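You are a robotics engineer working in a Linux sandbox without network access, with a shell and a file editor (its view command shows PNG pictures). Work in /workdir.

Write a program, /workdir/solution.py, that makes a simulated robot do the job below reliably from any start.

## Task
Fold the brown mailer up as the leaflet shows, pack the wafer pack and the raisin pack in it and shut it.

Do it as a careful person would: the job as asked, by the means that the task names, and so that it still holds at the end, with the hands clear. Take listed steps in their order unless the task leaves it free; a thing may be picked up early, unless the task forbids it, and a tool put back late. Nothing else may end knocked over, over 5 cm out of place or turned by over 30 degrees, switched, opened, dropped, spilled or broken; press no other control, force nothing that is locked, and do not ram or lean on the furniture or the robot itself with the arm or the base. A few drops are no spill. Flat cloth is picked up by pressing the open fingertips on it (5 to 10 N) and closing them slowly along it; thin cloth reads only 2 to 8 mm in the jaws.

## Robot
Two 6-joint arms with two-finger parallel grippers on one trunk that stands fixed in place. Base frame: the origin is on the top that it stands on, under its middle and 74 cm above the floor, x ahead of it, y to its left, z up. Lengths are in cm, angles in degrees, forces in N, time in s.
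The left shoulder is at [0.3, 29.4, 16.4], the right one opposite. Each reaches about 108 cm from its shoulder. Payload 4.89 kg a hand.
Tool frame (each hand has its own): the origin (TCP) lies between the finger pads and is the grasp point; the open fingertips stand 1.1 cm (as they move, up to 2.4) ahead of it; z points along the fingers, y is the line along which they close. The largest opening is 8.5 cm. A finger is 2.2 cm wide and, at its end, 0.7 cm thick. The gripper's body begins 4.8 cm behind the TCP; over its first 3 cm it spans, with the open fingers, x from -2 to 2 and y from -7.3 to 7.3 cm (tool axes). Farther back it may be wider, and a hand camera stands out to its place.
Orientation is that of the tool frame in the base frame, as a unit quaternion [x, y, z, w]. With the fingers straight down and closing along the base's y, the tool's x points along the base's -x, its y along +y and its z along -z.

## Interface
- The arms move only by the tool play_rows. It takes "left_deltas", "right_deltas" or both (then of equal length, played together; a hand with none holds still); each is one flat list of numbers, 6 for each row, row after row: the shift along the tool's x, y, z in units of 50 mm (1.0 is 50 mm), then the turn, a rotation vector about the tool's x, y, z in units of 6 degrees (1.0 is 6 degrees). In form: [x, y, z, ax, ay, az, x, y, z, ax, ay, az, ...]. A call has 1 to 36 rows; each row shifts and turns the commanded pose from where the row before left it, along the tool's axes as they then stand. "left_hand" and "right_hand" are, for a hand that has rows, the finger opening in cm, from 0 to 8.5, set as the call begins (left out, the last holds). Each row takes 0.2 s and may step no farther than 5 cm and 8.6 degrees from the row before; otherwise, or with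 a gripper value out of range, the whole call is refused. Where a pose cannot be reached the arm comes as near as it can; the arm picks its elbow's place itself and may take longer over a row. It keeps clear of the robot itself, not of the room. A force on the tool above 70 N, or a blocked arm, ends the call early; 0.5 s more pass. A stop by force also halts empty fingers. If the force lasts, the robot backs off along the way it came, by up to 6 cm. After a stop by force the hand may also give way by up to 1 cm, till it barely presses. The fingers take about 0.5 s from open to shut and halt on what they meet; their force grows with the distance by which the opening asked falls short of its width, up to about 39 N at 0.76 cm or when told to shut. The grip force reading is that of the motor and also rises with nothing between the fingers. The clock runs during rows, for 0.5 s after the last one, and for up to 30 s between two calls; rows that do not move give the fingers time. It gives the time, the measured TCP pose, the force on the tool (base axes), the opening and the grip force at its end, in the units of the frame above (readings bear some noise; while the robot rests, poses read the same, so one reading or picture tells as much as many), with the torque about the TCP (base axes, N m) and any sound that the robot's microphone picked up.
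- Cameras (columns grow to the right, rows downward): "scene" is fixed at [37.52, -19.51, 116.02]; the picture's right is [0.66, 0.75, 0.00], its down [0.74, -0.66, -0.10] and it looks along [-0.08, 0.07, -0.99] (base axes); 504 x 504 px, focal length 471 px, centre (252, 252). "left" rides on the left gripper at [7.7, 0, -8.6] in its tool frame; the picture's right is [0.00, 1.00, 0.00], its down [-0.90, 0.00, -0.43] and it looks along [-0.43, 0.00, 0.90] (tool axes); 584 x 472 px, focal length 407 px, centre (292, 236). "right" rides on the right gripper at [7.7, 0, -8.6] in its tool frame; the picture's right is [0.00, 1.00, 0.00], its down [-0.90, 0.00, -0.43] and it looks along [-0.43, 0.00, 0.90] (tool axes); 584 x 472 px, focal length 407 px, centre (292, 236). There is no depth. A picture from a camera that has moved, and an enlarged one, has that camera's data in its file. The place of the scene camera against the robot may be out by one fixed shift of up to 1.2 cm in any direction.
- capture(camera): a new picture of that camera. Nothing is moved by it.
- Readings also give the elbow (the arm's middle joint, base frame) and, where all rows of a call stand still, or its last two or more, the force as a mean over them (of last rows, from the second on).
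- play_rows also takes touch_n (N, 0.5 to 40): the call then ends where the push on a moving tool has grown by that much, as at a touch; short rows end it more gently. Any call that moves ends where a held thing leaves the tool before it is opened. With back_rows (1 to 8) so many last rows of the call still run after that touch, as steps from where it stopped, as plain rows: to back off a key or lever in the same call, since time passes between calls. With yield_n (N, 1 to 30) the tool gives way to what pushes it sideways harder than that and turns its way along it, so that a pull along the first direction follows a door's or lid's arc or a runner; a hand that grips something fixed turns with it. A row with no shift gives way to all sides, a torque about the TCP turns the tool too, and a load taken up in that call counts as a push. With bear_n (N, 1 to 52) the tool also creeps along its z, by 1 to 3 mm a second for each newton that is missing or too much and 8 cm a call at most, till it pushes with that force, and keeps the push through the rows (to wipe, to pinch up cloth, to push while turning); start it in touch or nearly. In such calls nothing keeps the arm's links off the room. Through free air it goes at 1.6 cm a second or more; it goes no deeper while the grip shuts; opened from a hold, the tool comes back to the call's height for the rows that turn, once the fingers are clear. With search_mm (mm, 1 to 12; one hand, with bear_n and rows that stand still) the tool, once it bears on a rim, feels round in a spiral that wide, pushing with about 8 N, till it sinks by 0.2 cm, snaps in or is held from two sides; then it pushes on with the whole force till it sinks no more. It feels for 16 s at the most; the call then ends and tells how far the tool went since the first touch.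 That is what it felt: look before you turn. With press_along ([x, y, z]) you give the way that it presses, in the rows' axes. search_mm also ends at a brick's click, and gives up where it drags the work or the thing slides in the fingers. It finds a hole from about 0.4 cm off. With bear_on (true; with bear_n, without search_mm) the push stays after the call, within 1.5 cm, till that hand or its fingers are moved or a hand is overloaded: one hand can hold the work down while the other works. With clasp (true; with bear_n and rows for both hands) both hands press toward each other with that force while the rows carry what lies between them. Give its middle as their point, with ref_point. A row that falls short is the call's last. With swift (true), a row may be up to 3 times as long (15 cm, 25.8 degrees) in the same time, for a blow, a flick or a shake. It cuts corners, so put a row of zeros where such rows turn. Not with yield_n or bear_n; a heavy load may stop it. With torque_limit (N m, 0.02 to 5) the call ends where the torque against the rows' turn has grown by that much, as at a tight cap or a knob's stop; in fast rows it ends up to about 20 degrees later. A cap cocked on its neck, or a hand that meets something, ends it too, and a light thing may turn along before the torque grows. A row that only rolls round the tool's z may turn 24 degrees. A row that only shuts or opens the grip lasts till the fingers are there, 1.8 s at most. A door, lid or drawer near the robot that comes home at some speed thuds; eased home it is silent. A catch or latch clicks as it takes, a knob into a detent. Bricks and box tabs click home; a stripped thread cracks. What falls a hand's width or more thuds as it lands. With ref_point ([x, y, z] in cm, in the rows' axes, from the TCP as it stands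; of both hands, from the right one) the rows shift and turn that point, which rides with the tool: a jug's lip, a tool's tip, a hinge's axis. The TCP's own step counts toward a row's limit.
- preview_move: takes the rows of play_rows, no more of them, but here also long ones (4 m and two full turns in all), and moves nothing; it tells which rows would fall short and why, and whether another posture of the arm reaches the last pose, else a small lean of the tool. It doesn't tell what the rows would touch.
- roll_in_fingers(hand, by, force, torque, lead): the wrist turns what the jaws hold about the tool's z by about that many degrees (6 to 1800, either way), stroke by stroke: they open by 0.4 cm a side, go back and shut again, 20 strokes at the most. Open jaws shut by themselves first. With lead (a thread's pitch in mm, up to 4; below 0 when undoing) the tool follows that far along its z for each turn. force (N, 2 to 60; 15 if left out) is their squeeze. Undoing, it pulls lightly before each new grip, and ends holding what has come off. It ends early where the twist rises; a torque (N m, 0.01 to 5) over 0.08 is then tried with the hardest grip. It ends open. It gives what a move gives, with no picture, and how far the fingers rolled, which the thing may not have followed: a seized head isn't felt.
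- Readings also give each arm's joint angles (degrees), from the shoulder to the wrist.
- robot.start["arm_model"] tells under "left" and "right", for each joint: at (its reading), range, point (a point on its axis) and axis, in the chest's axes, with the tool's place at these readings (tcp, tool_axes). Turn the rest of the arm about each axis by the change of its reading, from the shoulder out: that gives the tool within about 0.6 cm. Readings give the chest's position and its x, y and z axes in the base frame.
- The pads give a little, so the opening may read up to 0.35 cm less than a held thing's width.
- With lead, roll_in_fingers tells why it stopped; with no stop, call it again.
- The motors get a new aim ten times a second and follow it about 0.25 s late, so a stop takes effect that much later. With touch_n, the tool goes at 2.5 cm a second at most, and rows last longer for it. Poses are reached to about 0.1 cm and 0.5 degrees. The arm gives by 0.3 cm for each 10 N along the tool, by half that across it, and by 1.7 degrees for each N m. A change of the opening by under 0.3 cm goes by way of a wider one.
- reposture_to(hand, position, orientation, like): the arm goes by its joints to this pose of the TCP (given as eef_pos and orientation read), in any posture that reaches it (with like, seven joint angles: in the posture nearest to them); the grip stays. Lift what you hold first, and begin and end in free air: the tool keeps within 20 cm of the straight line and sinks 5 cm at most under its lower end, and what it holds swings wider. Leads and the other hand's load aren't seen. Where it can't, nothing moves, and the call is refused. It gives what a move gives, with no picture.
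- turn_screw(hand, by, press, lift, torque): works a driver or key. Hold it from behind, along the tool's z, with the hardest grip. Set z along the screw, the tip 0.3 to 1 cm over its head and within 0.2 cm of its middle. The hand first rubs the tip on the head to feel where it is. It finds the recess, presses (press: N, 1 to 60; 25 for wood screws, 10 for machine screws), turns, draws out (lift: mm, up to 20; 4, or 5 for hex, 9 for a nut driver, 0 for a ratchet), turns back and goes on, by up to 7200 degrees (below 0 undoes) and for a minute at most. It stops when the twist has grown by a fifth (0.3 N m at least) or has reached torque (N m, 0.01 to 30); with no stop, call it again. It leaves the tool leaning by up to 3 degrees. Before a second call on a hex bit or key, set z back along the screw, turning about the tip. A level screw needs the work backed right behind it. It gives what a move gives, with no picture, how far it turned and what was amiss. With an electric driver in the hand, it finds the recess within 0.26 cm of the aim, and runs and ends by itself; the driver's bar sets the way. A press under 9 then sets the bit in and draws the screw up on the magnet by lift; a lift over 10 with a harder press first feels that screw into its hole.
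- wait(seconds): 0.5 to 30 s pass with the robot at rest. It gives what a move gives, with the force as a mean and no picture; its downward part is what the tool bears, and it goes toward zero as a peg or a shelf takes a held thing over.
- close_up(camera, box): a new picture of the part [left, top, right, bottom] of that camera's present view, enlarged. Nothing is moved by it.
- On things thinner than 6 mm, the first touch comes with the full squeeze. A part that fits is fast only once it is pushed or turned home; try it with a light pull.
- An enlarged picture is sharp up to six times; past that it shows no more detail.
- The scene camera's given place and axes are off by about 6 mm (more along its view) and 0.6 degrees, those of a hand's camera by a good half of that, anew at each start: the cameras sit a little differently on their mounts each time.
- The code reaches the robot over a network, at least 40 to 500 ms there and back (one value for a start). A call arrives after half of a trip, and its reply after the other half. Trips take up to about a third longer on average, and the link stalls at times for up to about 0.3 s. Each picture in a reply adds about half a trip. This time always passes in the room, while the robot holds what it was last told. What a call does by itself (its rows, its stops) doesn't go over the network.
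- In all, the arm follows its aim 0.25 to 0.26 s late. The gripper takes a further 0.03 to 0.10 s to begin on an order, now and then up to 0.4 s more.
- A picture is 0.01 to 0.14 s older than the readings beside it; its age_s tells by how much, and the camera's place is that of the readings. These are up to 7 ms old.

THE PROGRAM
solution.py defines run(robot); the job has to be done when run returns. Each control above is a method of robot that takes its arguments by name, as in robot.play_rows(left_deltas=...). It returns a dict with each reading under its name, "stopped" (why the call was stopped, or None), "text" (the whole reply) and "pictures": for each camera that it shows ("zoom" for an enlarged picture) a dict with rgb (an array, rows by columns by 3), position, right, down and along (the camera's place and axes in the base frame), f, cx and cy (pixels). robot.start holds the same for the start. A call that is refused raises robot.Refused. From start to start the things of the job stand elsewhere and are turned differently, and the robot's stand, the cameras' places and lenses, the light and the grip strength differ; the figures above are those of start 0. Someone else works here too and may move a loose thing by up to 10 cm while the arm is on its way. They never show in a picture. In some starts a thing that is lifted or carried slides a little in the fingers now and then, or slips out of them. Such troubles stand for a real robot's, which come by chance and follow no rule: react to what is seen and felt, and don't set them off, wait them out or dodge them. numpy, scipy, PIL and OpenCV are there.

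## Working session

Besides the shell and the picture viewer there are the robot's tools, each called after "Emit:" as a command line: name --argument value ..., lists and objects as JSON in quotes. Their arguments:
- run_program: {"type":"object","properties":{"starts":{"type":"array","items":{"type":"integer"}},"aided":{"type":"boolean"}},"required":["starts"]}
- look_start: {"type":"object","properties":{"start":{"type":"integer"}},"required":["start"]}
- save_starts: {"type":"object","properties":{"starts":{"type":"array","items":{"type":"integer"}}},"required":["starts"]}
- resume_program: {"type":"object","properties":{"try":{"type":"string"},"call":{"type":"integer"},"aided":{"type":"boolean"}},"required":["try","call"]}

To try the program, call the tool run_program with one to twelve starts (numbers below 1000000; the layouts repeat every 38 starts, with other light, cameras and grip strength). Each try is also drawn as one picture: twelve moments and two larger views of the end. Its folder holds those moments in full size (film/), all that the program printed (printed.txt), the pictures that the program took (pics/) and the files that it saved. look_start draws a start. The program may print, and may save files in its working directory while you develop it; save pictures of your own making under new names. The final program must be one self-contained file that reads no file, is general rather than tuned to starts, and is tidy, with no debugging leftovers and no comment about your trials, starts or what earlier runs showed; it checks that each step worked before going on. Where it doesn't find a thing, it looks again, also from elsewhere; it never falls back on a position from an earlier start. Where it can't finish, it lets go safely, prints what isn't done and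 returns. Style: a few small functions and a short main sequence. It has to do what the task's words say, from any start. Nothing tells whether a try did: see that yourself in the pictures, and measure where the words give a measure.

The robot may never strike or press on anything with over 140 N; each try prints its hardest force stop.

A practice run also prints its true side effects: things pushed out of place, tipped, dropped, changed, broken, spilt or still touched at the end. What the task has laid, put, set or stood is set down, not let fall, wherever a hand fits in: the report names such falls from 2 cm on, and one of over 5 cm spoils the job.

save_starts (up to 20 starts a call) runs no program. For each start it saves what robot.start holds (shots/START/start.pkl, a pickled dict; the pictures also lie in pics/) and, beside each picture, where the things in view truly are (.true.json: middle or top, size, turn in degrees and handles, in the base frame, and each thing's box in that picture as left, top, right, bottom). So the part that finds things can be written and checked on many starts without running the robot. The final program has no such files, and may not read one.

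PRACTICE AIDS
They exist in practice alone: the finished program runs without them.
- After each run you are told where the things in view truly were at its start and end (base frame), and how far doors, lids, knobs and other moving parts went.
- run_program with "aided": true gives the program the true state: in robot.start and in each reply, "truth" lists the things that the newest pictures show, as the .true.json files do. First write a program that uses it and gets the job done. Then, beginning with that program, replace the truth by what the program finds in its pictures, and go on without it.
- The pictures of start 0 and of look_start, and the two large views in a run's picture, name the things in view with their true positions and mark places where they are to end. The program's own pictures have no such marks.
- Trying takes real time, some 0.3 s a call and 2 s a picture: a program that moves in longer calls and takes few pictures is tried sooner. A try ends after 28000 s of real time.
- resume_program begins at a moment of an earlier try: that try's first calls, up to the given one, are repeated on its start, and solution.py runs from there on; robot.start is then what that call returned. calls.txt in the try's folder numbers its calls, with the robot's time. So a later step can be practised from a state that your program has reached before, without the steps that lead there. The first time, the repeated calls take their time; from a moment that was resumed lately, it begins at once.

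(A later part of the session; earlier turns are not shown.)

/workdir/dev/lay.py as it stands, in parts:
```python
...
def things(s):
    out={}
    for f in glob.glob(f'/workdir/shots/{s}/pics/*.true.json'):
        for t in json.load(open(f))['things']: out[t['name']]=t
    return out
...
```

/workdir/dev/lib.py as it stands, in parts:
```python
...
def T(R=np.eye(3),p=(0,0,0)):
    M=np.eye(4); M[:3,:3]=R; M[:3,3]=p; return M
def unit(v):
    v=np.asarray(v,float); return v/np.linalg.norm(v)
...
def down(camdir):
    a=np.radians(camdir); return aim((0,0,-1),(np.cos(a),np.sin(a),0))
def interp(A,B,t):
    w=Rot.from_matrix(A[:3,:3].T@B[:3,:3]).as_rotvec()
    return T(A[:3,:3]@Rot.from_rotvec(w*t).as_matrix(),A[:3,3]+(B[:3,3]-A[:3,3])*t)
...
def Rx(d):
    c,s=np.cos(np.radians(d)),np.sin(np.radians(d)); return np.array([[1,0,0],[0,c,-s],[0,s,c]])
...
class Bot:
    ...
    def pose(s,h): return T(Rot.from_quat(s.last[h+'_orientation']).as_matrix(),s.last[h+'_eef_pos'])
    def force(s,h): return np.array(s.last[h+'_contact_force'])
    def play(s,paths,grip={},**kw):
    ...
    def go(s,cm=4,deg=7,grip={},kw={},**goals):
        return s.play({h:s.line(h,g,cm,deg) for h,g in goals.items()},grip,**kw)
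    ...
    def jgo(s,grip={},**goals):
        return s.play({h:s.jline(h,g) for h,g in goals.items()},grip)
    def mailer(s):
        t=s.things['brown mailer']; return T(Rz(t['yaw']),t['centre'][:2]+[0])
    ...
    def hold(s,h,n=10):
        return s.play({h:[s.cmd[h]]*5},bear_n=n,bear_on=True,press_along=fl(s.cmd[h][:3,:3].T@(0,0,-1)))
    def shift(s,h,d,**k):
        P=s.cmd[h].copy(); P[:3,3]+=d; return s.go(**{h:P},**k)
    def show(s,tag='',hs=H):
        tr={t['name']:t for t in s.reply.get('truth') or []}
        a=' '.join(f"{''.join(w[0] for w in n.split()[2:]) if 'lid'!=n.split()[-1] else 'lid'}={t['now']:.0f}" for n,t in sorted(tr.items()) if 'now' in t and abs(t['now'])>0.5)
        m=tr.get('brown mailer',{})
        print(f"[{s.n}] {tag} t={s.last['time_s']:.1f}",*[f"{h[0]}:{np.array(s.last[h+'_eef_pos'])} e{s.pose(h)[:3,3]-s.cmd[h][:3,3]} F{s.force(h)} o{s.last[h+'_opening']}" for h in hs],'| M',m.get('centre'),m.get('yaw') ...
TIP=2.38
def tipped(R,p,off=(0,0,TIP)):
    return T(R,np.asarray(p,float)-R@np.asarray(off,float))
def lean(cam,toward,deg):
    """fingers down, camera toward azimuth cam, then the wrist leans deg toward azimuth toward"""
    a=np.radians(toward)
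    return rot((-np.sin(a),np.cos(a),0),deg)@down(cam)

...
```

Emit:
run_program --starts '[1]' --aided true

```text
start 1: the program ran to its end; ended at 20 s after 12 calls; force stops 1, the hardest at 70 N; side effects: mailer is still touched; picture: runs/023_start1/film.png
truly, at the start (base frame, cm): brown mailer middle [21.0, 3.2, 0.2], turned 86.0 degrees; wafer pack middle [19.1, -32.2, 0.9], turned 162.0 degrees; brown mailer inside top [20.6, 3.2, 0.3], turned 86.0 degrees; raisin pack middle [12.1, 28.7, 0.9], turned 75.0 degrees; brown mailer left front ear middle [28.7, -9.0, 0.2], turned to -0.0 degrees (shut 90.0, open 0.0)
truly, at the end (base frame, cm): brown mailer middle [21.2, 3.0, 0.2], turned 85.0 degrees; wafer pack middle [19.1, -32.2, 0.9], turned 162.0 degrees; brown mailer inside top [20.8, 3.1, 0.3], turned 85.0 degrees; raisin pack middle [12.1, 28.7, 0.9], turned 75.0 degrees; brown mailer front wall middle [29.9, 2.3, 0.2], turned to 0.1 degrees (shut 90.0, open 0.0); brown mailer back wall middle [12.4, 3.7, 0.2], turned to 0.1 degrees (shut 90.0, open 0.0); brown mailer left outer wall middle [20.2, -9.4, 0.2], turned to 0.0 degrees (shut 90.0, open 0.0); brown mailer right lid wing middle [4.6, 14.9, 0.2], turned to 1.2 degrees (shut 90.0, open 0.0); brown mailer left front ear middle [28.9, -9.1, 0.2], turned to 0.0 degrees (shut 90.0, open 0.0); brown mailer right outer wall middle [22.2, 15.5, 0.2], turned to 0.0 degrees (shut 90.0, open 0.0); brown mailer left back ear middle [11.6, -7.7, 0.2], turned to 0.0 degrees (shut 90.0, open 0.0); brown mailer right front ear middle [30.7, 13.8, 0.2], turned to 0.0 degrees (shut 90.0, open 0.0); brown mailer right back ear middle [13.5, 15.2, 0.2], turned to 0.0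 degrees (shut 90.0, open 0.0); brown mailer lid middle [3.8, 4.4, 0.2], turned to -0.1 degrees (shut 90.0, open 0.0); brown mailer right wall top middle [22.5, 19.0, 0.2], turned to -0.0 degrees (shut 90.0, open 0.0); brown mailer tuck flap middle [-4.5, 5.1, 0.2], turned to 0.0 degrees (shut 90.0, open 0.0)
truly, parts that move: brown mailer left front ear turns from 90 (shut) to 0 (open) degrees: -0 at the start, -0 to -0 on the way, 0 at the end; brown mailer right lid wing turns from 90 (shut) to 0 (open) degrees: 0 at the start, 0 to 1.2 on the way, 1.2 at the end; brown mailer front wall turns from 90 (shut) to 0 (open) degrees: 0 at the start, 0 to 0.1 on the way, 0.1 at the end; brown mailer back wall turns from 90 (shut) to 0 (open) degrees: -0 at the start, -0 to 0.1 on the way, 0.1 at the end; brown mailer left outer wall turns from 90 (shut) to 0 (open) degrees: -0 at the start, -0 to -0 on the way, 0 at the end; brown mailer tuck flap turns from 90 (shut) to 0 (open) degrees: -0 at the start, -0 to -0 on the way, 0 at the end; brown mailer lid turns from 90 (shut) to 0 (open) degrees: -0 at the start, -0.1 to -0 on the way, -0.1 at the end; brown mailer right outer wall turns from 90 (shut) to 0 (open) degrees: -0 at the start, -0 to -0 on the way, 0 at the end
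[1]  t=7.0 l:[-1.64 15.88  3.41] e[-0.02  0.02  0.03] F[-0.7 -0.5  0.6] o0.0 r:[22.31  1.78  2.36] e[ 0.15 -0.34 -0.02] F[-0.1 -0.3  0.6] o8.51 | M [21.0, 3.2, 0.2] 86.0 0 
   ! stopped in row 1 (right hand): the force on the tool changed by as much as was asked; the commanded pose now lies on the row's line, as far along as the tool got
[3] hold t=9.9 l:[-1.65 15.87  3.41] e[-0.03  0.01  0.03] F[-0.5  0.4  0.4] o0.0 r:[22.24  1.84  1.5 ] e[0. 0. 0.] F[-4.6 -4.1 21.2] o8.59 | M [21.0, 3.2, 0.2] 86.0 0 
   ! stopped in row 1 (left hand): the force on the tool passed its limit at 70 N (the readings are from after the stop); the commanded pose is now the measured one
[5] table t=12.2 l:[-1.69 15.87  2.39] e[0. 0. 0.] F[-0.1 -0.1  0.3] o0.0 | M [21.0, 3.2, 0.2] 86.0 0 
[10.65 22.5   0.01  1.  ]
[7] bear t=14.6 l:[-0.61 15.38  2.4 ] e[0. 0. 0.] F[-1.9  2.2  0.4] o0.0 | M [21.1, 3.1, 0.2] 85.0 0 
[10.24 21.39  0.02]
[8] 10 t=16.0 l:[-0.26 15.28  5.18] e[0. 0. 0.] F[-0.2 -0.8  0.3] o0.0 | M [21.2, 3.0, 0.2] 85.0 0 rlw=1
[9] 20 t=17.4 l:[ 0.94 14.98  7.86] e[0. 0. 0.] F[-0.4 -0.3 -0.6] o0.0 | M [21.2, 3.0, 0.2] 85.0 0 rlw=1
[10] 30 t=18.8 l:[ 2.52 14.71 10.26] e[0. 0. 0.] F[ 0.4 -0.3 -0.7] o0.0 | M [21.2, 3.0, 0.2] 85.0 0 rlw=1
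[11] 42 t=20.2 l:[ 4.85 14.38 12.97] e[0. 0. 0.] F[ 0.3 -0.1  0.2] o0.0 | M [21.2, 3.0, 0.2] 85.0 0 rlw=1
```

```bash
cd /workdir; cat > solution.py <<'E'
import sys; sys.path.insert(0,'/workdir/dev')
from lib import *
def run(robot):
    b=Bot(robot); M=b.mailer(); p,h='right','left'; L=[p]
    up=lambda z:T(p=(0,0,z))
    G=M@tipped(lean(-90,-90,0),(1,-1,0.3),(0,0,1.1))
    n=np.array([0.36,0.933,0]); R=down(69); off=(-1.1,0,TIP)
    E=np.array([10.3,21.49,0.0])
    F=lambda p:M@tipped(R,p,off)
    b.jgo(right=[tipped(down(0),(25,-20,35)),up(8)@F(E+n),up(0.6)@F(E+n)],left=[tipped(down(-90),(22,22,35)),up(18)@G,up(0.6)@G],grip={h:8.5,p:0}); b.show()
    b.shift(h,(0,0,-1),cm=0.1,kw=dict(touch_n=4)); b.hold(h,25); b.show('hold')
    b.shift(p,(0,0,-1),cm=0.08,kw=dict(touch_n=2)); b.play({p:[b.cmd[p]]*2}); b.show('table',L)
    P=np.linalg.inv(M)@b.pose(p); print(P@(*off,1))
    b.go(right=F(E+0.3*n+(0,0,0.05)),cm=0.5)
    b.play({p:[b.cmd[p]]*8},bear_n=6,press_along=[-1,0,0]); b.show('bear')
    P=np.linalg.inv(M)@b.pose(p); y=(P@(*off,1))[:3]; print(y)
    def arc(a): return np.array([0,5.65,0.15])+Rx(a)@(y-(0,5.65,0.15))
    a0=0
    for a1 in (1,3,6,10,15,20,30,42):
        D=b.cmd[p][:3,3]-F(arc(a0))[:3,3]
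        b.play({p:[T(p=D)@F(arc(a)) for a in np.linspace(a0,a1,5)[1:]]},bear_n=6,press_along=[-1,0,0]); b.show(a1,L); a0=a1
    robot.capture(camera='scene')
E
```

```text
(no output)
```

Emit:
run_program --starts '[33]' --aided true

```text
start 33: the program ran to its end; ended at 31 s after 17 calls; force stops 0; side effects: mailer is still touched; picture: runs/024_start33/film.png
truly, at the start (base frame, cm): brown mailer middle [0.9, 17.6, 0.2], turned -107.0 degrees; wafer pack middle [29.2, 49.3, 0.9], turned 37.0 degrees; brown mailer inside top [1.3, 17.5, 0.3], turned -107.0 degrees; raisin pack middle [7.9, -20.4, 0.9], turned 50.0 degrees; mailer leaflet middle [46.0, 3.1, 13.3], turned -89.0 degrees; brown mailer tuck flap middle [25.5, 10.2, 0.2], turned to -0.0 degrees (shut 90.0, open 0.0); brown mailer lid middle [17.6, 12.6, 0.2], turned to -0.0 degrees (shut 90.0, open 0.0)
truly, at the end (base frame, cm): brown mailer middle [0.9, 17.6, 0.2], turned -107.0 degrees; wafer pack middle [29.2, 49.3, 0.9], turned 37.0 degrees; brown mailer inside top [1.3, 17.4, 0.3], turned -107.0 degrees; raisin pack middle [7.9, -20.4, 0.9], turned 50.0 degrees; brown mailer front wall middle [-7.5, 20.1, 0.2], turned to 0.0 degrees (shut 90.0, open 0.0); brown mailer back wall middle [9.3, 15.0, 0.2], turned to 0.6 degrees (shut 90.0, open 0.0); brown mailer right outer wall middle [-2.7, 5.6, 0.2], turned to 0.0 degrees (shut 90.0, open 0.0); brown mailer right lid wing middle [14.6, 2.5, 0.2], turned to 0.7 degrees (shut 90.0, open 0.0); brown mailer right front ear middle [-10.7, 9.0, 0.2], turned to 0.0 degrees (shut 90.0, open 0.0); brown mailer left outer wall middle [4.5, 29.5, 0.2], turned to 0.0 degrees (shut 90.0, open 0.0); brown mailer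 right back ear middle [5.9, 4.1, 0.2], turned to 0.0 degrees (shut 90.0, open 0.0); brown mailer left front ear middle [-4.1, 31.0, 0.2], turned to 0.0 degrees (shut 90.0, open 0.0); brown mailer left back ear middle [12.5, 26.1, 0.2], turned to 0.0 degrees (shut 90.0, open 0.0); brown mailer lid middle [17.6, 12.6, 0.2], turned to -0.9 degrees (shut 90.0, open 0.0); brown mailer left wall top middle [5.5, 32.9, 0.2], turned to -0.0 degrees (shut 90.0, open 0.0); brown mailer right inner wall middle [-4.7, -1.1, 0.2], turned to -0.0 degrees (shut 90.0, open 0.0)
truly, parts that move: brown mailer tuck flap turns from 90 (shut) to 0 (open) degrees: -0 at the start, -0 to 0.2 on the way, 0.2 at the end; brown mailer lid turns from 90 (shut) to 0 (open) degrees: -0 at the start, -0.9 to 5.2 on the way, -0.9 at the end; brown mailer right lid wing turns from 90 (shut) to 0 (open) degrees: 0 at the start, 0 to 4 on the way, 0.7 at the end; brown mailer front wall turns from 90 (shut) to 0 (open) degrees: 0 at the start, 0 to 0 on the way, 0 at the end; brown mailer back wall turns from 90 (shut) to 0 (open) degrees: -0 at the start, -0 to 6.5 on the way, 0.6 at the end; brown mailer right outer wall turns from 90 (shut) to 0 (open) degrees: -0 at the start, -0 to -0 on the way, 0 at the end; brown mailer right front ear turns from 90 (shut) to 0 (open) degrees: -0 at the start, -0 to -0 on the way, 0 at the end; brown mailer left outer wall turns from 90 (shut) to 0 (open) degrees: -0 at the start, -0 to -0 on the way, 0 at the end
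[2]  t=9.4 l:[-0.23 17.01  1.81] e[ 0.12  0.07 -0.19] F[0.7 0.3 0.4] o8.53 r:[20.31  0.09  3.07] e[ 0.22 -0.08  0.09] F[-0.2  0.2 -0.8] o0.04 | M [0.9, 17.6, 0.2] -107.0 0 
   ! left hand out of reach, approached as far as the arm can: row 1 (row 1: the arm would meet the robot's body; short by 0.0 cm and 0.0 degrees)
[4] hold t=13.0 l:[-0.36 16.92  1.46] e[0. 0. 0.] F[-0.1  0.4 -0.4] o8.53 r:[20.31  0.09  3.07] e[ 0.22 -0.08  0.09] F[-0.3  0.4 -0.3] o0.04 | M [0.9, 17.6, 0.2] -107.0 0 
   ! stopped in row 2 (left hand): the arm was blocked (hand on something outside); the commanded pose is now the measured one
[6] table t=15.0 r:[20.31  0.09  3.07] e[0. 0. 0.] F[0.4 0.1 0.2] o0.04 | M [0.9, 17.6, 0.2] -107.0 0 
[10.67 22.66  0.69  1.  ]
[8] bear t=18.6 l:[-0.31 16.89  1.32] e[ 0.05 -0.03 -0.14] F[-3.2  4.8 24.2] o8.56 r:[19.38  0.81  2.4 ] e[0. 0. 0.] F[ 5.1 -2.8  0.3] o0.04 | M [0.9, 17.6, 0.2] -107.0 0 
[10.27 21.58  0.01]
[9] 1 t=20.1 r:[19.4   0.8   2.63] e[0. 0. 0.] F[ 3.4 -1.7 -0.6] o0.04 | M [0.9, 17.6, 0.2] -107.0 0 bw=1
[10] 3 t=21.6 r:[19.38  0.82  3.26] e[0. 0. 0.] F[ 5.4 -3.7  0. ] o0.04 | M [0.9, 17.6, 0.2] -107.0 0 bw=2 lid=1 rlw=1
[11] 6 t=23.1 r:[19.34  0.82  4.11] e[0. 0. 0.] F[ 2.6 -2.5  0.3] o0.04 | M [0.9, 17.6, 0.2] -107.0 0 bw=4 lid=3 rlw=3
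[12] 10 t=24.6 r:[19.14  0.89  5.21] e[0. 0. 0.] F[ 4.4 -2.7  1. ] o0.04 | M [0.9, 17.6, 0.2] -107.0 0 bw=6 lid=5 rlw=4
[13] 15 t=26.1 r:[18.83  0.99  6.53] e[0. 0. 0.] F[ 1.3 -0.6 -1.2] o0.04 | M [0.9, 17.6, 0.2] -107.0 0 bw=1 lid=-1 rlw=1
[14] 20 t=27.6 r:[17.98  1.43  7.82] e[0. 0. 0.] F[ 0.1  0.9 -0.6] o0.04 | M [0.9, 17.6, 0.2] -107.0 0 bw=1 lid=-1 rlw=1
[15] 30 t=29.1 r:[16.46  2.18 10.43] e[0. 0. 0.] F[ 0.   0.9 -1. ] o0.04 | M [0.9, 17.6, 0.2] -107.0 0 bw=1 lid=-1 rlw=1
[16] 42 t=30.6 r:[14.17  3.13 13.09] e[0. 0. 0.] F[-0.2 -1.  -0.2] o0.04 | M [0.9, 17.6, 0.2] -107.0 0 bw=1 lid=-1 rlw=1
```

```bash
cd /workdir; cat >> dev/lib.py <<'E'
up=lambda z:T(p=(0,0,z))
def settle(b,h,G,cm=0.25):
    """reach G as measured"""
    b.go(**{h:G},cm=cm); e=G[:3,3]-b.pose(h)[:3,3]
    if np.abs(e).max()>0.04: b.shift(h,e,cm=cm)
def press(b,h,n):
    b.shift(h,(0,0,-0.7),cm=0.1); 
    b.shift(h,(0,0,-(n-b.force(h)[2])*0.033),cm=0.15)
def tipin(b,h,M,off): return (np.linalg.inv(M)@b.pose(h)@(*off,1))[:3]
E
cat > solution.py <<'E'
import sys; sys.path.insert(0,'/workdir/dev')
from lib import *
def run(robot):
    b=Bot(robot); M=b.mailer(); p,h='left','right'; L=[p]
    G=M@tipped(lean(0,180,20),(-3.5,7.2,0.3),(0,0,1.1))
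    G=M@tipped(lean(180,180,15),(-3.5,7.2,0.3),(1.1,0,1.1))
    R=down(-90); off=(-1.1,0,TIP)
    F=lambda p,R=R:M@tipped(R,p,off)
    X=4
    b.jgo(left=[tipped(down(-90),(35,22,25)),up(8)@F((X,-12.6,0)),up(0.8)@F((X,-12.6,0))],right=[tipped(down(-90),(28,-20,25)),up(8)@G,up(0.5)@G],grip={h:8.5,p:0}); b.show()
    press(b,h,30); b.show('hold')
    settle(b,p,F((X,-12.4,0.1)),0.2); print(tipin(b,p,M,off))
    P=b.cmd[p].copy(); P[:3,3]+=M[:3,1]*1.2
    b.go(left=P,cm=0.15,kw=dict(touch_n=4)); b.show('touch'); y=tipin(b,p,M,off); print(y)
    D=b.cmd[p][:3,3]-F(y)[:3,3]; print(D)
    hinge=np.array([X,y[1]+6.22,0.15]); 
    def arc(a,pre=0.4): return hinge+Rx(-a)@(y-hinge+(0,pre,0))
    b.play({p:[F(arc(0,0.2)),F(arc(0))]}); b.show('pre')
    for a in range(10,151,10):
        pre=np.interp(a,[100,150],[0.4,0.25])
        b.play({p:[F(arc(a-5,pre)),F(arc(a,pre)),F(arc(a,pre)),F(arc(a,pre))]}); 
        f=-M[:3,:3].T@b.force(p); c=tipin(b,p,M,off)-hinge; 
        b.show(f'{a} Mx={-np.cross(c,f)[0]/100:.3f} P={-f@unit(c):.1f}',L)
    for a in range(140,60,-10):
        b.play({p:[F(arc(a+5,0.2)),F(arc(a,0.2)),F(arc(a,0.2)),F(arc(a,0.2))]})
        f=-M[:3,:3].T@b.force(p); c=tipin(b,p,M,off)-hinge; 
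        b.show(f'{a} Mx={-np.cross(c,f)[0]/100:.3f} P={-f@unit(c):.1f}',L)
    b.shift(p,(0,0,5)); b.show()
E
```

```text
(no output)
```

Emit:
run_program --starts '[1]' --aided true

```text
start 1: the program ran to its end; ended at 53 s after 32 calls; force stops 0; side effects: mailer is still touched; mailer back is still touched; picture: runs/025_start1/film.png
truly, at the start (base frame, cm): brown mailer middle [21.0, 3.2, 0.2], turned 86.0 degrees; wafer pack middle [19.1, -32.2, 0.9], turned 162.0 degrees; brown mailer inside top [20.6, 3.2, 0.3], turned 86.0 degrees; raisin pack middle [12.1, 28.7, 0.9], turned 75.0 degrees; brown mailer left front ear middle [28.7, -9.0, 0.2], turned to -0.0 degrees (shut 90.0, open 0.0)
truly, at the end (base frame, cm): brown mailer middle [20.6, 3.2, 0.2], turned 86.0 degrees; wafer pack middle [19.1, -32.2, 0.9], turned 162.0 degrees; brown mailer inside top [20.2, 3.2, 0.3], turned 86.0 degrees; raisin pack middle [12.1, 28.7, 0.9], turned 75.0 degrees; brown mailer back wall middle [11.8, 3.8, 0.2], turned to -0.0 degrees (shut 90.0, open 0.0); brown mailer left back ear middle [11.2, -7.7, 0.2], turned to 0.1 degrees (shut 90.0, open 0.0); brown mailer lid middle [3.2, 4.4, 0.2], turned to 0.0 degrees (shut 90.0, open 0.0); brown mailer left outer wall middle [19.8, -9.3, 0.2], turned to 0.0 degrees (shut 90.0, open 0.0); brown mailer left lid wing middle [2.5, -6.1, 0.2], turned to 0.1 degrees (shut 90.0, open 0.0); brown mailer front wall middle [29.4, 2.6, 0.2], turned to 1.0 degrees (shut 90.0, open 0.0); brown mailer right back ear middle [12.8, 15.2, 0.2], turned to 0.1 degrees (shut 90.0, open 0.0); brown mailer right front ear middle [30.1, 14.0, 0.2], turned to -0.0 degrees (shut 90.0, open 0.0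); brown mailer left wall top middle [19.6, -12.8, 0.2], turned to -0.0 degrees (shut 90.0, open 0.0); brown mailer right outer wall middle [21.5, 15.6, 0.2], turned to 0.0 degrees (shut 90.0, open 0.0); brown mailer right lid wing middle [3.9, 14.9, 0.2], turned to 0.1 degrees (shut 90.0, open 0.0); brown mailer left front ear middle [28.5, -8.9, 0.2], turned to 0.0 degrees (shut 90.0, open 0.0)
truly, parts that move: brown mailer left front ear turns from 90 (shut) to 0 (open) degrees: -0 at the start, -0 to -0 on the way, 0 at the end; brown mailer back wall turns from 90 (shut) to 0 (open) degrees: -0 at the start, -0 to -0 on the way, -0 at the end; brown mailer left back ear turns from 90 (shut) to 0 (open) degrees: 0 at the start, 0 to 0.1 on the way, 0.1 at the end; brown mailer lid turns from 90 (shut) to 0 (open) degrees: -0 at the start, -0 to -0 on the way, 0 at the end; brown mailer left outer wall turns from 90 (shut) to 0 (open) degrees: -0 at the start, -0 to -0 on the way, 0 at the end; brown mailer left lid wing turns from 90 (shut) to 0 (open) degrees: 0 at the start, 0 to 0.1 on the way, 0.1 at the end; brown mailer right back ear turns from 90 (shut) to 0 (open) degrees: 0 at the start, 0 to 0.1 on the way, 0.1 at the end; brown mailer left wall top turns from 90 (shut) to 0 (open) degrees: 0 at the start, 0 to 0 on the way, -0 at the end
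.000 P=0.5 t=28.6 l:[31.02  6.51  7.4 ] e[ 0.06  0.06 -0.16] F[0.3 0.8 0.4] o0.0 | M [20.6, 3.2, 0.2] 86.0 0 fw=1
[15] 70 Mx=-0.044 P=-0.1 t=30.1 l:[30.11  6.55  7.9 ] e[ 0.06  0.04 -0.09] F[-0.7  0.6  0.2] o0.0 | M [20.6, 3.2, 0.2] 86.0 0 fw=1
[16] 80 Mx=-0.001 P=-0.0 t=31.4 l:[29.12  6.58  8.25] e[ 0.05 -0.   -0.01] F[0.  0.3 0. ] o0.0 | M [20.6, 3.2, 0.2] 86.0 0 fw=1
[17] 90 Mx=-0.024 P=0.9 t=32.8 l:[28.16  6.61  8.34] e[ 0.1  -0.04 -0.01] F[-0.4 -0.2  0.9] o0.0 | M [20.6, 3.2, 0.2] 86.0 0 fw=1
[18] 100 Mx=-0.048 P=-0.1 t=34.2 l:[27.07  6.71  8.24] e[ 0.02 -0.01 -0.02] F[-0.8  0.1 -0.2] o0.0 | M [20.6, 3.2, 0.2] 86.0 0 fw=1
[19] 110 Mx=0.001 P=0.6 t=35.6 l:[26.18  6.81  7.97] e[ 0.12  0.02 -0.06] F[-0.2 -0.3  0.6] o0.0 | M [20.6, 3.2, 0.2] 86.0 0 fw=1
[20] 120 Mx=-0.002 P=0.4 t=37.0 l:[25.15  7.    7.48] e[ 0.02  0.14 -0.15] F[-0.2  0.1  0.3] o0.0 | M [20.6, 3.2, 0.2] 86.0 0 fw=1
[21] 130 Mx=0.015 P=0.0 t=38.4 l:[24.32  6.97  6.96] e[ 0.05  0.05 -0.11] F[0.2 0.3 0.2] o0.0 | M [20.6, 3.2, 0.2] 86.0 0 fw=1
[22] 140 Mx=-0.055 P=0.2 t=39.8 l:[23.58  7.02  6.25] e[ 0.06  0.05 -0.11] F[-0.7  0.7 -0.6] o0.0 | M [20.6, 3.2, 0.2] 86.0 0 fw=1
[23] 150 Mx=-0.024 P=0.3 t=41.2 l:[22.92  7.04  5.36] e[ 0.02  0.03 -0.17] F[-0.5 -0.4 -0.2] o0.0 | M [20.6, 3.2, 0.2] 86.0 0 fw=1
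[24] 140 Mx=0.042 P=0.3 t=42.6 l:[23.52  7.11  6.34] e[ 0.06  0.14 -0.07] F[0.3 0.5 0.7] o0.0 | M [20.6, 3.2, 0.2] 86.0 0 fw=1
[25] 130 Mx=-0.044 P=0.2 t=44.0 l:[24.27  6.97  7.05] e[ 0.07  0.05 -0.1 ] F[-0.7  0.3 -0.3] o0.0 | M [20.6, 3.2, 0.2] 86.0 0 fw=1
[26] 120 Mx=-0.021 P=0.7 t=45.4 l:[25.08  6.92  7.63] e[ 0.02  0.06 -0.12] F[-0.7 -0.7  0.4] o0.0 | M [20.6, 3.2, 0.2] 86.0 0 fw=1
[27] 110 Mx=-0.021 P=0.2 t=46.8 l:[26.02  6.82  8.06] e[ 0.01  0.02 -0.13] F[-0.4  0.3  0.1] o0.0 | M [20.6, 3.2, 0.2] 86.0 0 fw=1
[28] 100 Mx=0.040 P=-0.0 t=48.3 l:[26.92  6.69  8.34] e[-0.1  -0.04 -0.12] F[0.7 0.3 0.1] o0.0 | M [20.6, 3.2, 0.2] 86.0 0 fw=1
[29] 90 Mx=0.029 P=-0.4 t=49.7 l:[28.02  6.66  8.44] e[-0.04  0.01 -0.11] F[ 0.5  0.1 -0.4] o0.0 | M [20.6, 3.2, 0.2] 86.0 0 fw=1
[30] 80 Mx=-0.008 P=-0.5 t=51.0 l:[29.14  6.59  8.42] e[ 0.04  0.01 -0.04] F[-0.2  0.4 -0.5] o0.0 | M [20.6, 3.2, 0.2] 86.0 0 fw=1
[31] 70 Mx=-0.006 P=0.2 t=52.5 l:[30.13  6.45  8.16] e[ 0.02 -0.06 -0.02] F[0.  0.4 0.2] o0.0 | M [20.6, 3.2, 0.2] 86.0 0 fw=1
[32]  t=53.4 l:[30.14  6.57 13.14] e[ 0.03  0.06 -0.04] F[-0.2 -0.6  0.3] o0.0 r:[13.65  0.95  1.62] e[ 0.02 -0.04  0.97] F[-0.4  0.6  3.1] o8.51 | M [20.6, 3.2, 0.2] 86.0 0 fw=1
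```

```bash
cd /workdir; cat runs/025_start1/printed.txt | cut -c1-220
```

```text
[2]  t=11.6 l:[34.81  6.39  3.21] e[-0.14  0.16  0.03] F[-0.3 -1.1  0.3] o0.0 r:[13.71  0.75  2.04] e[ 0.08 -0.24 -0.11] F[-0.3 -0.5  0.6] o8.51 | M [21.0, 3.2, 0.2] 86.0 0 
[4] hold t=15.4 l:[34.81  6.42  3.23] e[-0.14  0.19  0.05] F[-0.1  0.4  0.9] o0.0 r:[13.68  0.95  1.57] e[ 0.05 -0.04  0.92] F[-0.5 -6.3 24.3] o8.56 | M [21.0, 3.2, 0.2] 86.0 0 
[  3.96 -12.36   0.06]
   ! stopped in row 6 (left hand): the force on the tool changed by as much as was asked; the commanded pose now lies on the row's line, as far along as the tool got
[7] touch t=19.3 l:[34.26  6.21  2.51] e[0. 0. 0.] F[-1.   0.4  0.2] o0.0 r:[13.69  0.96  1.63] e[ 0.06 -0.03  0.98] F[-0.9  0.   3.4] o8.51 | M [20.9, 3.1, 0.2] 86.0 0 
[  3.94 -11.91   0.13]
[ 0.01 -0.01 -0.  ]
[8] pre t=20.3 l:[34.07  6.27  2.47] e[ 0.22  0.02 -0.04] F[ 3.6  0.6 -0.4] o0.0 r:[13.6   0.94  1.62] e[-0.03 -0.05  0.97] F[-1.6 -0.2  3.7] o8.51 | M [20.8, 3.1, 0.2] 86.0 0 
[9] 10 Mx=0.046 P=0.5 t=21.7 l:[33.78  6.34  3.45] e[ 0.01  0.09 -0.08] F[ 0.6 -0.3 -0.7] o0.0 | M [20.6, 3.2, 0.2] 86.0 0 fw=1
[10] 20 Mx=0.004 P=0.2 t=23.1 l:[33.56  6.28  4.34] e[ 0.05  0.01 -0.17] F[ 0.2 -0.4  0. ] o0.0 | M [20.6, 3.2, 0.2] 86.0 0 fw=1
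[11] 30 Mx=-0.013 P=-0.2 t=24.4 l:[33.13  6.29  5.37] e[ 0.05 -0.01 -0.06] F[-0.3 -0.5  0.1] o0.0 | M [20.6, 3.2, 0.2] 86.0 0 fw=1
[12] 40 Mx=-0.077 P=-0.7 t=25.9 l:[32.59  6.32  6.22] e[ 0.09 -0.02 -0.04] F[-1.4 -0.8  0.6] o0.0 | M [20.6, 3.2, 0.2] 86.0 0 fw=1
[13] 50 Mx=-0.020 P=-0.3 t=27.2 l:[31.83  6.36  6.89] e[ 0.04 -0.03 -0.09] F[-0.4  0.8  0. ] o0.0 | M [20.6, 3.2, 0.2] 86.0 0 fw=1
[14] 60 Mx=-0.000 P=0.5 t=28.6 l:[31.02  6.51  7.4 ] e[ 0.06  0.06 -0.16] F[0.3 0.8 0.4] o0.0 | M [20.6, 3.2, 0.2] 86.0 0 fw=1
[15] 70 Mx=-0.044 P=-0.1 t=30.1 l:[30.11  6.55  7.9 ] e[ 0.06  0.04 -0.09] F[-0.7  0.6  0.2] o0.0 | M [20.6, 3.2, 0.2] 86.0 0 fw=1
[16] 80 Mx=-0.001 P=-0.0 t=31.4 l:[29.12  6.58  8.25] e[ 0.05 -0.   -0.01] F[0.  0.3 0. ] o0.0 | M [20.6, 3.2, 0.2] 86.0 0 fw=1
[17] 90 Mx=-0.024 P=0.9 t=32.8 l:[28.16  6.61  8.34] e[ 0.1  -0.04 -0.01] F[-0.4 -0.2  0.9] o0.0 | M [20.6, 3.2, 0.2] 86.0 0 fw=1
[18] 100 Mx=-0.048 P=-0.1 t=34.2 l:[27.07  6.71  8.24] e[ 0.02 -0.01 -0.02] F[-0.8  0.1 -0.2] o0.0 | M [20.6, 3.2, 0.2] 86.0 0 fw=1
[19] 110 Mx=0.001 P=0.6 t=35.6 l:[26.18  6.81  7.97] e[ 0.12  0.02 -0.06] F[-0.2 -0.3  0.6] o0.0 | M [20.6, 3.2, 0.2] 86.0 0 fw=1
[20] 120 Mx=-0.002 P=0.4 t=37.0 l:[25.15  7.    7.48] e[ 0.02  0.14 -0.15] F[-0.2  0.1  0.3] o0.0 | M [20.6, 3.2, 0.2] 86.0 0 fw=1
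[21] 130 Mx=0.015 P=0.0 t=38.4 l:[24.32  6.97  6.96] e[ 0.05  0.05 -0.11] F[0.2 0.3 0.2] o0.0 | M [20.6, 3.2, 0.2] 86.0 0 fw=1
[22] 140 Mx=-0.055 P=0.2 t=39.8 l:[23.58  7.02  6.25] e[ 0.06  0.05 -0.11] F[-0.7  0.7 -0.6] o0.0 | M [20.6, 3.2, 0.2] 86.0 0 fw=1
[23] 150 Mx=-0.024 P=0.3 t=41.2 l:[22.92  7.04  5.36] e[ 0.02  0.03 -0.17] F[-0.5 -0.4 -0.2] o0.0 | M [20.6, 3.2, 0.2] 86.0 0 fw=1
[24] 140 Mx=0.042 P=0.3 t=42.6 l:[23.52  7.11  6.34] e[ 0.06  0.14 -0.07] F[0.3 0.5 0.7] o0.0 | M [20.6, 3.2, 0.2] 86.0 0 fw=1
[25] 130 Mx=-0.044 P=0.2 t=44.0 l:[24.27  6.97  7.05] e[ 0.07  0.05 -0.1 ] F[-0.7  0.3 -0.3] o0.0 | M [20.6, 3.2, 0.2] 86.0 0 fw=1
[26] 120 Mx=-0.021 P=0.7 t=45.4 l:[25.08  6.92  7.63] e[ 0.02  0.06 -0.12] F[-0.7 -0.7  0.4] o0.0 | M [20.6, 3.2, 0.2] 86.0 0 fw=1
[27] 110 Mx=-0.021 P=0.2 t=46.8 l:[26.02  6.82  8.06] e[ 0.01  0.02 -0.13] F[-0.4  0.3  0.1] o0.0 | M [20.6, 3.2, 0.2] 86.0 0 fw=1
[28] 100 Mx=0.040 P=-0.0 t=48.3 l:[26.92  6.69  8.34] e[-0.1  -0.04 -0.12] F[0.7 0.3 0.1] o0.0 | M [20.6, 3.2, 0.2] 86.0 0 fw=1
[29] 90 Mx=0.029 P=-0.4 t=49.7 l:[28.02  6.66  8.44] e[-0.04  0.01 -0.11] F[ 0.5  0.1 -0.4] o0.0 | M [20.6, 3.2, 0.2] 86.0 0 fw=1
[30] 80 Mx=-0.008 P=-0.5 t=51.0 l:[29.14  6.59  8.42] e[ 0.04  0.01 -0.04] F[-0.2  0.4 -0.5] o0.0 | M [20.6, 3.2, 0.2] 86.0 0 fw=1
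[31] 70 Mx=-0.006 P=0.2 t=52.5 l:[30.13  6.45  8.16] e[ 0.02 -0.06 -0.02] F[0.  0.4 0.2] o0.0 | M [20.6, 3.2, 0.2] 86.0 0 fw=1
[32]  t=53.4 l:[30.14  6.57 13.14] e[ 0.03  0.06 -0.04] F[-0.2 -0.6  0.3] o0.0 r:[13.65  0.95  1.62] e[ 0.02 -0.04  0.97] F[-0.4  0.6  3.1] o8.51 | M [20.6, 3.2, 0.2] 86.0 0 fw=1
```

```bash
cd /workdir; python3 - <<'E'
import re
s=open('dev/lib.py').read()
s=s.replace("""    b.shift(h,(0,0,-0.7),cm=0.1); 
    b.shift(h,(0,0,-(n-b.force(h)[2])*0.033),cm=0.15)
""","""    b.shift(h,(0,0,-0.7),cm=0.12); b.hold(h,n)
""")
open('dev/lib.py','w').write(s)
E
```

```text
(no output)
```

Emit:
resume_program --try "runs/025_start1" --call 1 --aided true

```text
start 1: the program ran to its end; ended at 63 s after 32 calls; force stops 0; side effects: mailer is still touched; mailer back is still touched; mailer lid is still touched; picture: runs/026_start1/film.png
truly, at the start (base frame, cm): brown mailer middle [21.0, 3.2, 0.2], turned 86.0 degrees; wafer pack middle [19.1, -32.2, 0.9], turned 162.0 degrees; brown mailer inside top [20.6, 3.2, 0.3], turned 86.0 degrees; raisin pack middle [12.1, 28.7, 0.9], turned 75.0 degrees; brown mailer left front ear middle [28.7, -9.0, 0.2], turned to -0.0 degrees (shut 90.0, open 0.0)
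truly, at the end (base frame, cm): brown mailer middle [21.0, 3.2, 0.2], turned 86.0 degrees; wafer pack middle [19.1, -32.2, 0.9], turned 162.0 degrees; brown mailer inside top [20.6, 3.2, 0.3], turned 86.0 degrees; raisin pack middle [12.1, 28.7, 0.9], turned 75.0 degrees; brown mailer back wall middle [12.2, 3.9, 0.2], turned to -0.0 degrees (shut 90.0, open 0.0); brown mailer left back ear middle [11.4, -7.6, 0.2], turned to 0.1 degrees (shut 90.0, open 0.0); brown mailer lid middle [3.6, 4.5, 0.2], turned to 0.1 degrees (shut 90.0, open 0.0); brown mailer left outer wall middle [20.0, -9.3, 0.2], turned to 0.0 degrees (shut 90.0, open 0.0); brown mailer left lid wing middle [2.7, -6.0, 0.2], turned to 0.2 degrees (shut 90.0, open 0.0); brown mailer front wall middle [29.7, 2.5, 0.5], turned to 6.5 degrees (shut 90.0, open 0.0); brown mailer right back ear middle [13.2, 15.3, 0.2], turned to 0.1 degrees (shut 90.0, open 0.0); brown mailer right front ear middle [30.5, 14.0, 0.5], turned to -0.0 degrees (shut 90.0, open 0.0); brown mailer left wall top middle [19.7, -12.7, 0.2], turned to -0.0 degrees (shut 90.0, open 0.0); brown mailer right lid wing middle [4.3, 15.0, 0.2], turned to 0.1 degrees (shut 90.0, open 0.0); brown mailer right outer wall middle [21.9, 15.7, 0.2], turned to 0.0 degrees (shut 90.0, open 0.0); brown mailer left front ear middle [28.7, -8.9, 0.5], turned to 0.0 degrees (shut 90.0, open 0.0)
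truly, parts that move: brown mailer left front ear turns from 90 (shut) to 0 (open) degrees: -0 at the start, -0 to -0 on the way, 0 at the end; brown mailer back wall turns from 90 (shut) to 0 (open) degrees: -0 at the start, -0 to -0 on the way, -0 at the end; brown mailer left back ear turns from 90 (shut) to 0 (open) degrees: 0 at the start, 0 to 0.1 on the way, 0.1 at the end; brown mailer lid turns from 90 (shut) to 0 (open) degrees: -0 at the start, -0 to 0.1 on the way, 0.1 at the end; brown mailer left outer wall turns from 90 (shut) to 0 (open) degrees: -0 at the start, -0 to -0 on the way, 0 at the end; brown mailer left lid wing turns from 90 (shut) to 0 (open) degrees: 0 at the start, 0 to 0.2 on the way, 0.2 at the end; brown mailer right back ear turns from 90 (shut) to 0 (open) degrees: 0 at the start, 0 to 0.1 on the way, 0.1 at the end; brown mailer left wall top turns from 90 (shut) to 0 (open) degrees: 0 at the start, 0 to 0 on the way, -0 at the end
 t=38.2 l:[31.06  6.56  7.52] e[ 0.06 -0.03 -0.05] F[0.2 0.3 0.8] o0.0 | M [20.9, 3.2, 0.2] 86.0 0 fw=6
[15] 70 Mx=0.037 P=-1.2 t=39.6 l:[30.09  6.59  8.04] e[ 0.01 -0.06  0.04] F[ 0.2  0.1 -1.3] o0.0 | M [20.9, 3.2, 0.2] 86.0 0 fw=6
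[16] 80 Mx=-0.043 P=-0.1 t=41.0 l:[29.11  6.57  8.3 ] e[ 0.01 -0.15  0.04] F[-0.7  0.7  0. ] o0.0 | M [20.9, 3.2, 0.2] 86.0 0 fw=6
[17] 90 Mx=-0.036 P=-1.1 t=42.4 l:[28.07  6.78  8.37] e[-0.02 -0.01  0.02] F[-0.6  0.2 -1.1] o0.0 | M [20.9, 3.2, 0.2] 86.0 0 fw=6
[18] 100 Mx=-0.025 P=0.4 t=43.8 l:[27.13  6.81  8.31] e[ 0.05 -0.05  0.05] F[-0.5 -0.3  0.3] o0.0 | M [21.0, 3.2, 0.2] 86.0 0 fw=6
[19] 110 Mx=0.048 P=0.8 t=45.2 l:[26.08  6.96  8.  ] e[-0.02  0.03 -0.03] F[ 0.5 -0.2  1. ] o0.0 | M [21.0, 3.2, 0.2] 86.0 0 fw=6
[20] 120 Mx=-0.032 P=0.5 t=46.6 l:[25.11  6.91  7.66] e[-0.05 -0.09  0.03] F[-0.7  0.5  0.2] o0.0 | M [21.0, 3.2, 0.2] 86.0 0 fw=6
[21] 130 Mx=-0.022 P=0.6 t=48.0 l:[24.31  7.03  7.05] e[ 0.01 -0.03 -0.01] F[-0.7 -0.5  0.2] o0.0 | M [21.0, 3.2, 0.2] 86.0 0 fw=6
[22] 140 Mx=0.014 P=0.2 t=49.4 l:[23.5   7.07  6.3 ] e[-0.05 -0.04 -0.05] F[ 0.  -0.1  0.3] o0.0 | M [21.0, 3.2, 0.2] 86.0 0 fw=6
[23] 150 Mx=-0.005 P=0.4 t=50.8 l:[22.95  7.14  5.52] e[ 0.02 -0.01 -0.  ] F[-0.3  0.6  0.1] o0.0 | M [21.0, 3.2, 0.2] 86.0 0 fw=6
[24] 140 Mx=-0.022 P=0.4 t=52.2 l:[23.49  7.05  6.43] e[ 0.   -0.06  0.02] F[-0.6 -0.5  0. ] o0.0 | M [21.0, 3.2, 0.2] 86.0 0 fw=6
[25] 130 Mx=0.026 P=0.2 t=53.6 l:[24.2   7.04  7.08] e[-0.03 -0.02 -0.07] F[0.3 0.9 0.4] o0.0 | M [21.0, 3.2, 0.2] 86.0 0 fw=6
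[26] 120 Mx=-0.023 P=-0.1 t=55.0 l:[25.05  6.96  7.73] e[-0.04 -0.04 -0.02] F[-0.3 -0.6 -0.3] o0.0 | M [21.0, 3.2, 0.2] 86.0 0 fw=6
[27] 110 Mx=-0.043 P=-0.0 t=56.4 l:[25.96  6.79  8.15] e[-0.08 -0.15 -0.04] F[-0.7 -0.6 -0.3] o0.0 | M [21.0, 3.2, 0.2] 86.0 0 fw=6
[28] 100 Mx=0.005 P=0.4 t=57.8 l:[26.94  6.81  8.41] e[-0.11 -0.05 -0.05] F[ 0.  -0.1  0.4] o0.0 | M [21.0, 3.2, 0.2] 86.0 0 fw=6
[29] 90 Mx=0.021 P=0.0 t=59.1 l:[28.1   6.72  8.54] e[ 0.01 -0.07 -0.01] F[ 0.3 -0.6  0. ] o0.0 | M [21.0, 3.2, 0.2] 86.0 0 fw=6
[30] 80 Mx=0.012 P=0.0 t=60.5 l:[29.16  6.63  8.44] e[ 0.02 -0.09 -0.02] F[ 0.2 -0.1  0. ] o0.0 | M [21.0, 3.2, 0.2] 86.0 0 fw=6
[31] 70 Mx=-0.047 P=-0.6 t=61.9 l:[30.14  6.63  8.19] e[-0.01 -0.02  0.01] F[-0.9  0.7 -0.3] o0.0 | M [21.0, 3.2, 0.2] 86.0 0 fw=6
[32]  t=63.0 l:[30.05  6.78 13.17] e[-0.1   0.13 -0.01] F[-0.4 -0.4  0.1] o0.0 r:[13.6   1.28  1.55] e[ 0.02  0.03 -0.01] F[-1.9 -4.6 31.1] o8.55 | M [21.0, 3.2, 0.2] 86.0 0 fw=6
```

```bash
cd /workdir; cat runs/026_start1/printed.txt | cut -c1-220 | head -18
```

```text
[2]  t=21.6 l:[35.05  6.46  3.15] e[ 0.1   0.23 -0.03] F[0.3 0.  0.1] o0.0 r:[13.52  1.17  2.28] e[-0.11  0.18  0.13] F[ 0.9  0.3 -0.7] o8.51 | M [21.0, 3.2, 0.2] 86.0 0 
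[4] hold t=24.9 l:[35.02  6.5   3.13] e[ 0.07  0.27 -0.05] F[ 0.4 -0.7  0.3] o0.0 r:[13.58  1.25  1.56] e[0. 0. 0.] F[-2.9 -4.9 29.7] o8.55 | M [21.0, 3.2, 0.2] 86.0 0 
[  3.97 -12.46   0.17]
   ! stopped in row 6 (left hand): the force on the tool changed by as much as was asked; the commanded pose now lies on the row's line, as far along as the tool got
[7] touch t=28.9 l:[34.27  6.34  2.53] e[0. 0. 0.] F[1.2 0.1 0.2] o0.0 r:[13.58  1.26  1.56] e[0.   0.01 0.  ] F[-3.6 -5.2 31.2] o8.55 | M [21.0, 3.2, 0.2] 86.0 0 
[  4.08 -11.94   0.14]
[-0.02 -0.02  0.01]
[8] pre t=29.9 l:[34.24  6.38  2.58] e[ 0.35 -0.01  0.06] F[9.7 0.5 0. ] o0.0 r:[13.57  1.26  1.56] e[-0.01  0.01  0.  ] F[-2.6 -4.9 31. ] o8.55 | M [21.0, 3.2, 0.2] 86.0 0 
[9] 10 Mx=0.129 P=10.1 t=31.3 l:[34.14  6.37  3.5 ] e[ 0.34 -0.02 -0.03] F[10.4  2.2 -0.5] o0.0 | M [21.0, 3.2, 0.2] 86.0 0 fw=9
[10] 20 Mx=0.249 P=8.6 t=32.7 l:[33.88  6.38  4.61] e[ 0.34 -0.03  0.1 ] F[ 9.6  1.6 -0.9] o0.0 | M [20.9, 3.2, 0.2] 86.0 0 fw=19
[11] 30 Mx=0.049 P=-0.9 t=34.1 l:[33.11  6.35  5.42] e[-0.01 -0.09 -0.01] F[-0.4  0.  -1.2] o0.0 | M [20.9, 3.2, 0.2] 86.0 0 fw=6
[12] 40 Mx=0.011 P=0.1 t=35.5 l:[32.52  6.42  6.23] e[-0.02 -0.06 -0.03] F[ 0.2  0.4 -0.1] o0.0 | M [20.9, 3.2, 0.2] 86.0 0 fw=6
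[13] 50 Mx=0.000 P=-0.9 t=36.9 l:[31.84  6.53  6.9 ] e[ 0.02 -0.   -0.08] F[-0.6  0.  -0.7] o0.0 | M [20.9, 3.2, 0.2] 86.0 0 fw=6
[14] 60 Mx=-0.015 P=0.8 t=38.2 l:[31.06  6.56  7.52] e[ 0.06 -0.03 -0.05] F[0.2 0.3 0.8] o0.0 | M [20.9, 3.2, 0.2] 86.0 0 fw=6
[15] 70 Mx=0.037 P=-1.2 t=39.6 l:[30.09  6.59  8.04] e[ 0.01 -0.06  0.04] F[ 0.2  0.1 -1.3] o0.0 | M [20.9, 3.2, 0.2] 86.0 0 fw=6
[16] 80 Mx=-0.043 P=-0.1 t=41.0 l:[29.11  6.57  8.3 ] e[ 0.01 -0.15  0.04] F[-0.7  0.7  0. ] o0.0 | M [20.9, 3.2, 0.2] 86.0 0 fw=6
[17] 90 Mx=-0.036 P=-1.1 t=42.4 l:[28.07  6.78  8.37] e[-0.02 -0.01  0.02] F[-0.6  0.2 -1.1] o0.0 | M [20.9, 3.2, 0.2] 86.0 0 fw=6
[18] 100 Mx=-0.025 P=0.4 t=43.8 l:[27.13  6.81  8.31] e[ 0.05 -0.05  0.05] F[-0.5 -0.3  0.3] o0.0 | M [21.0, 3.2, 0.2] 86.0 0 fw=6
```

```bash
cd /workdir; cat > solution.py <<'E'
import sys; sys.path.insert(0,'/workdir/dev')
from lib import *
def run(robot):
    b=Bot(robot); M=b.mailer(); p,h='left','right'; L=[p]
    R=down(-90); off=(-1.1,0,TIP)
    F=lambda p,R=R:M@tipped(R,p,off)
    X=4
    b.hold(h,40)
    settle(b,p,F((X,-12.3,0.03)),0.2); print(tipin(b,p,M,off))
    P=b.cmd[p].copy(); P[:3,3]+=M[:3,1]*1.2
    b.go(left=P,cm=0.15,kw=dict(touch_n=4)); b.show('touch'); y=tipin(b,p,M,off); print(y)
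    y[2]=0.05
    hinge=np.array([X,y[1]+6.22,0.15]); 
    def arc(a,pre=0.7): return hinge+Rx(-a)@(y-hinge+(0,pre,0))
    b.play({p:[F(arc(0,0.35)),F(arc(0))]}); b.show('pre'); print(tipin(b,p,M,off))
    def rep(a):
        f=-M[:3,:3].T@b.force(p); c=tipin(b,p,M,off)-hinge; t=b.things['brown mailer front wall']['now']
        print(f'{a} now={t} Mx={-np.cross(c,f)[0]/100:.3f} P={-f@unit(c):.1f} corner in flap',Rx(t)@c,b.mailer()[:2,3],b.force(h))
    for a in range(10,151,10):
        pre=np.interp(a,[70,110,150],[0.7,0.4,0.25])
        b.play({p:[F(arc(a-5,pre)),F(arc(a,pre)),F(arc(a,pre)),F(arc(a,pre))]}); rep(a)
    for a in range(140,60,-10):
        b.play({p:[F(arc(a+5,0.2)),F(arc(a,0.2)),F(arc(a,0.2)),F(arc(a,0.2))]}); rep(a)
    b.shift(p,(0,0,5)); b.show()
E
```

```text
(no output)
```

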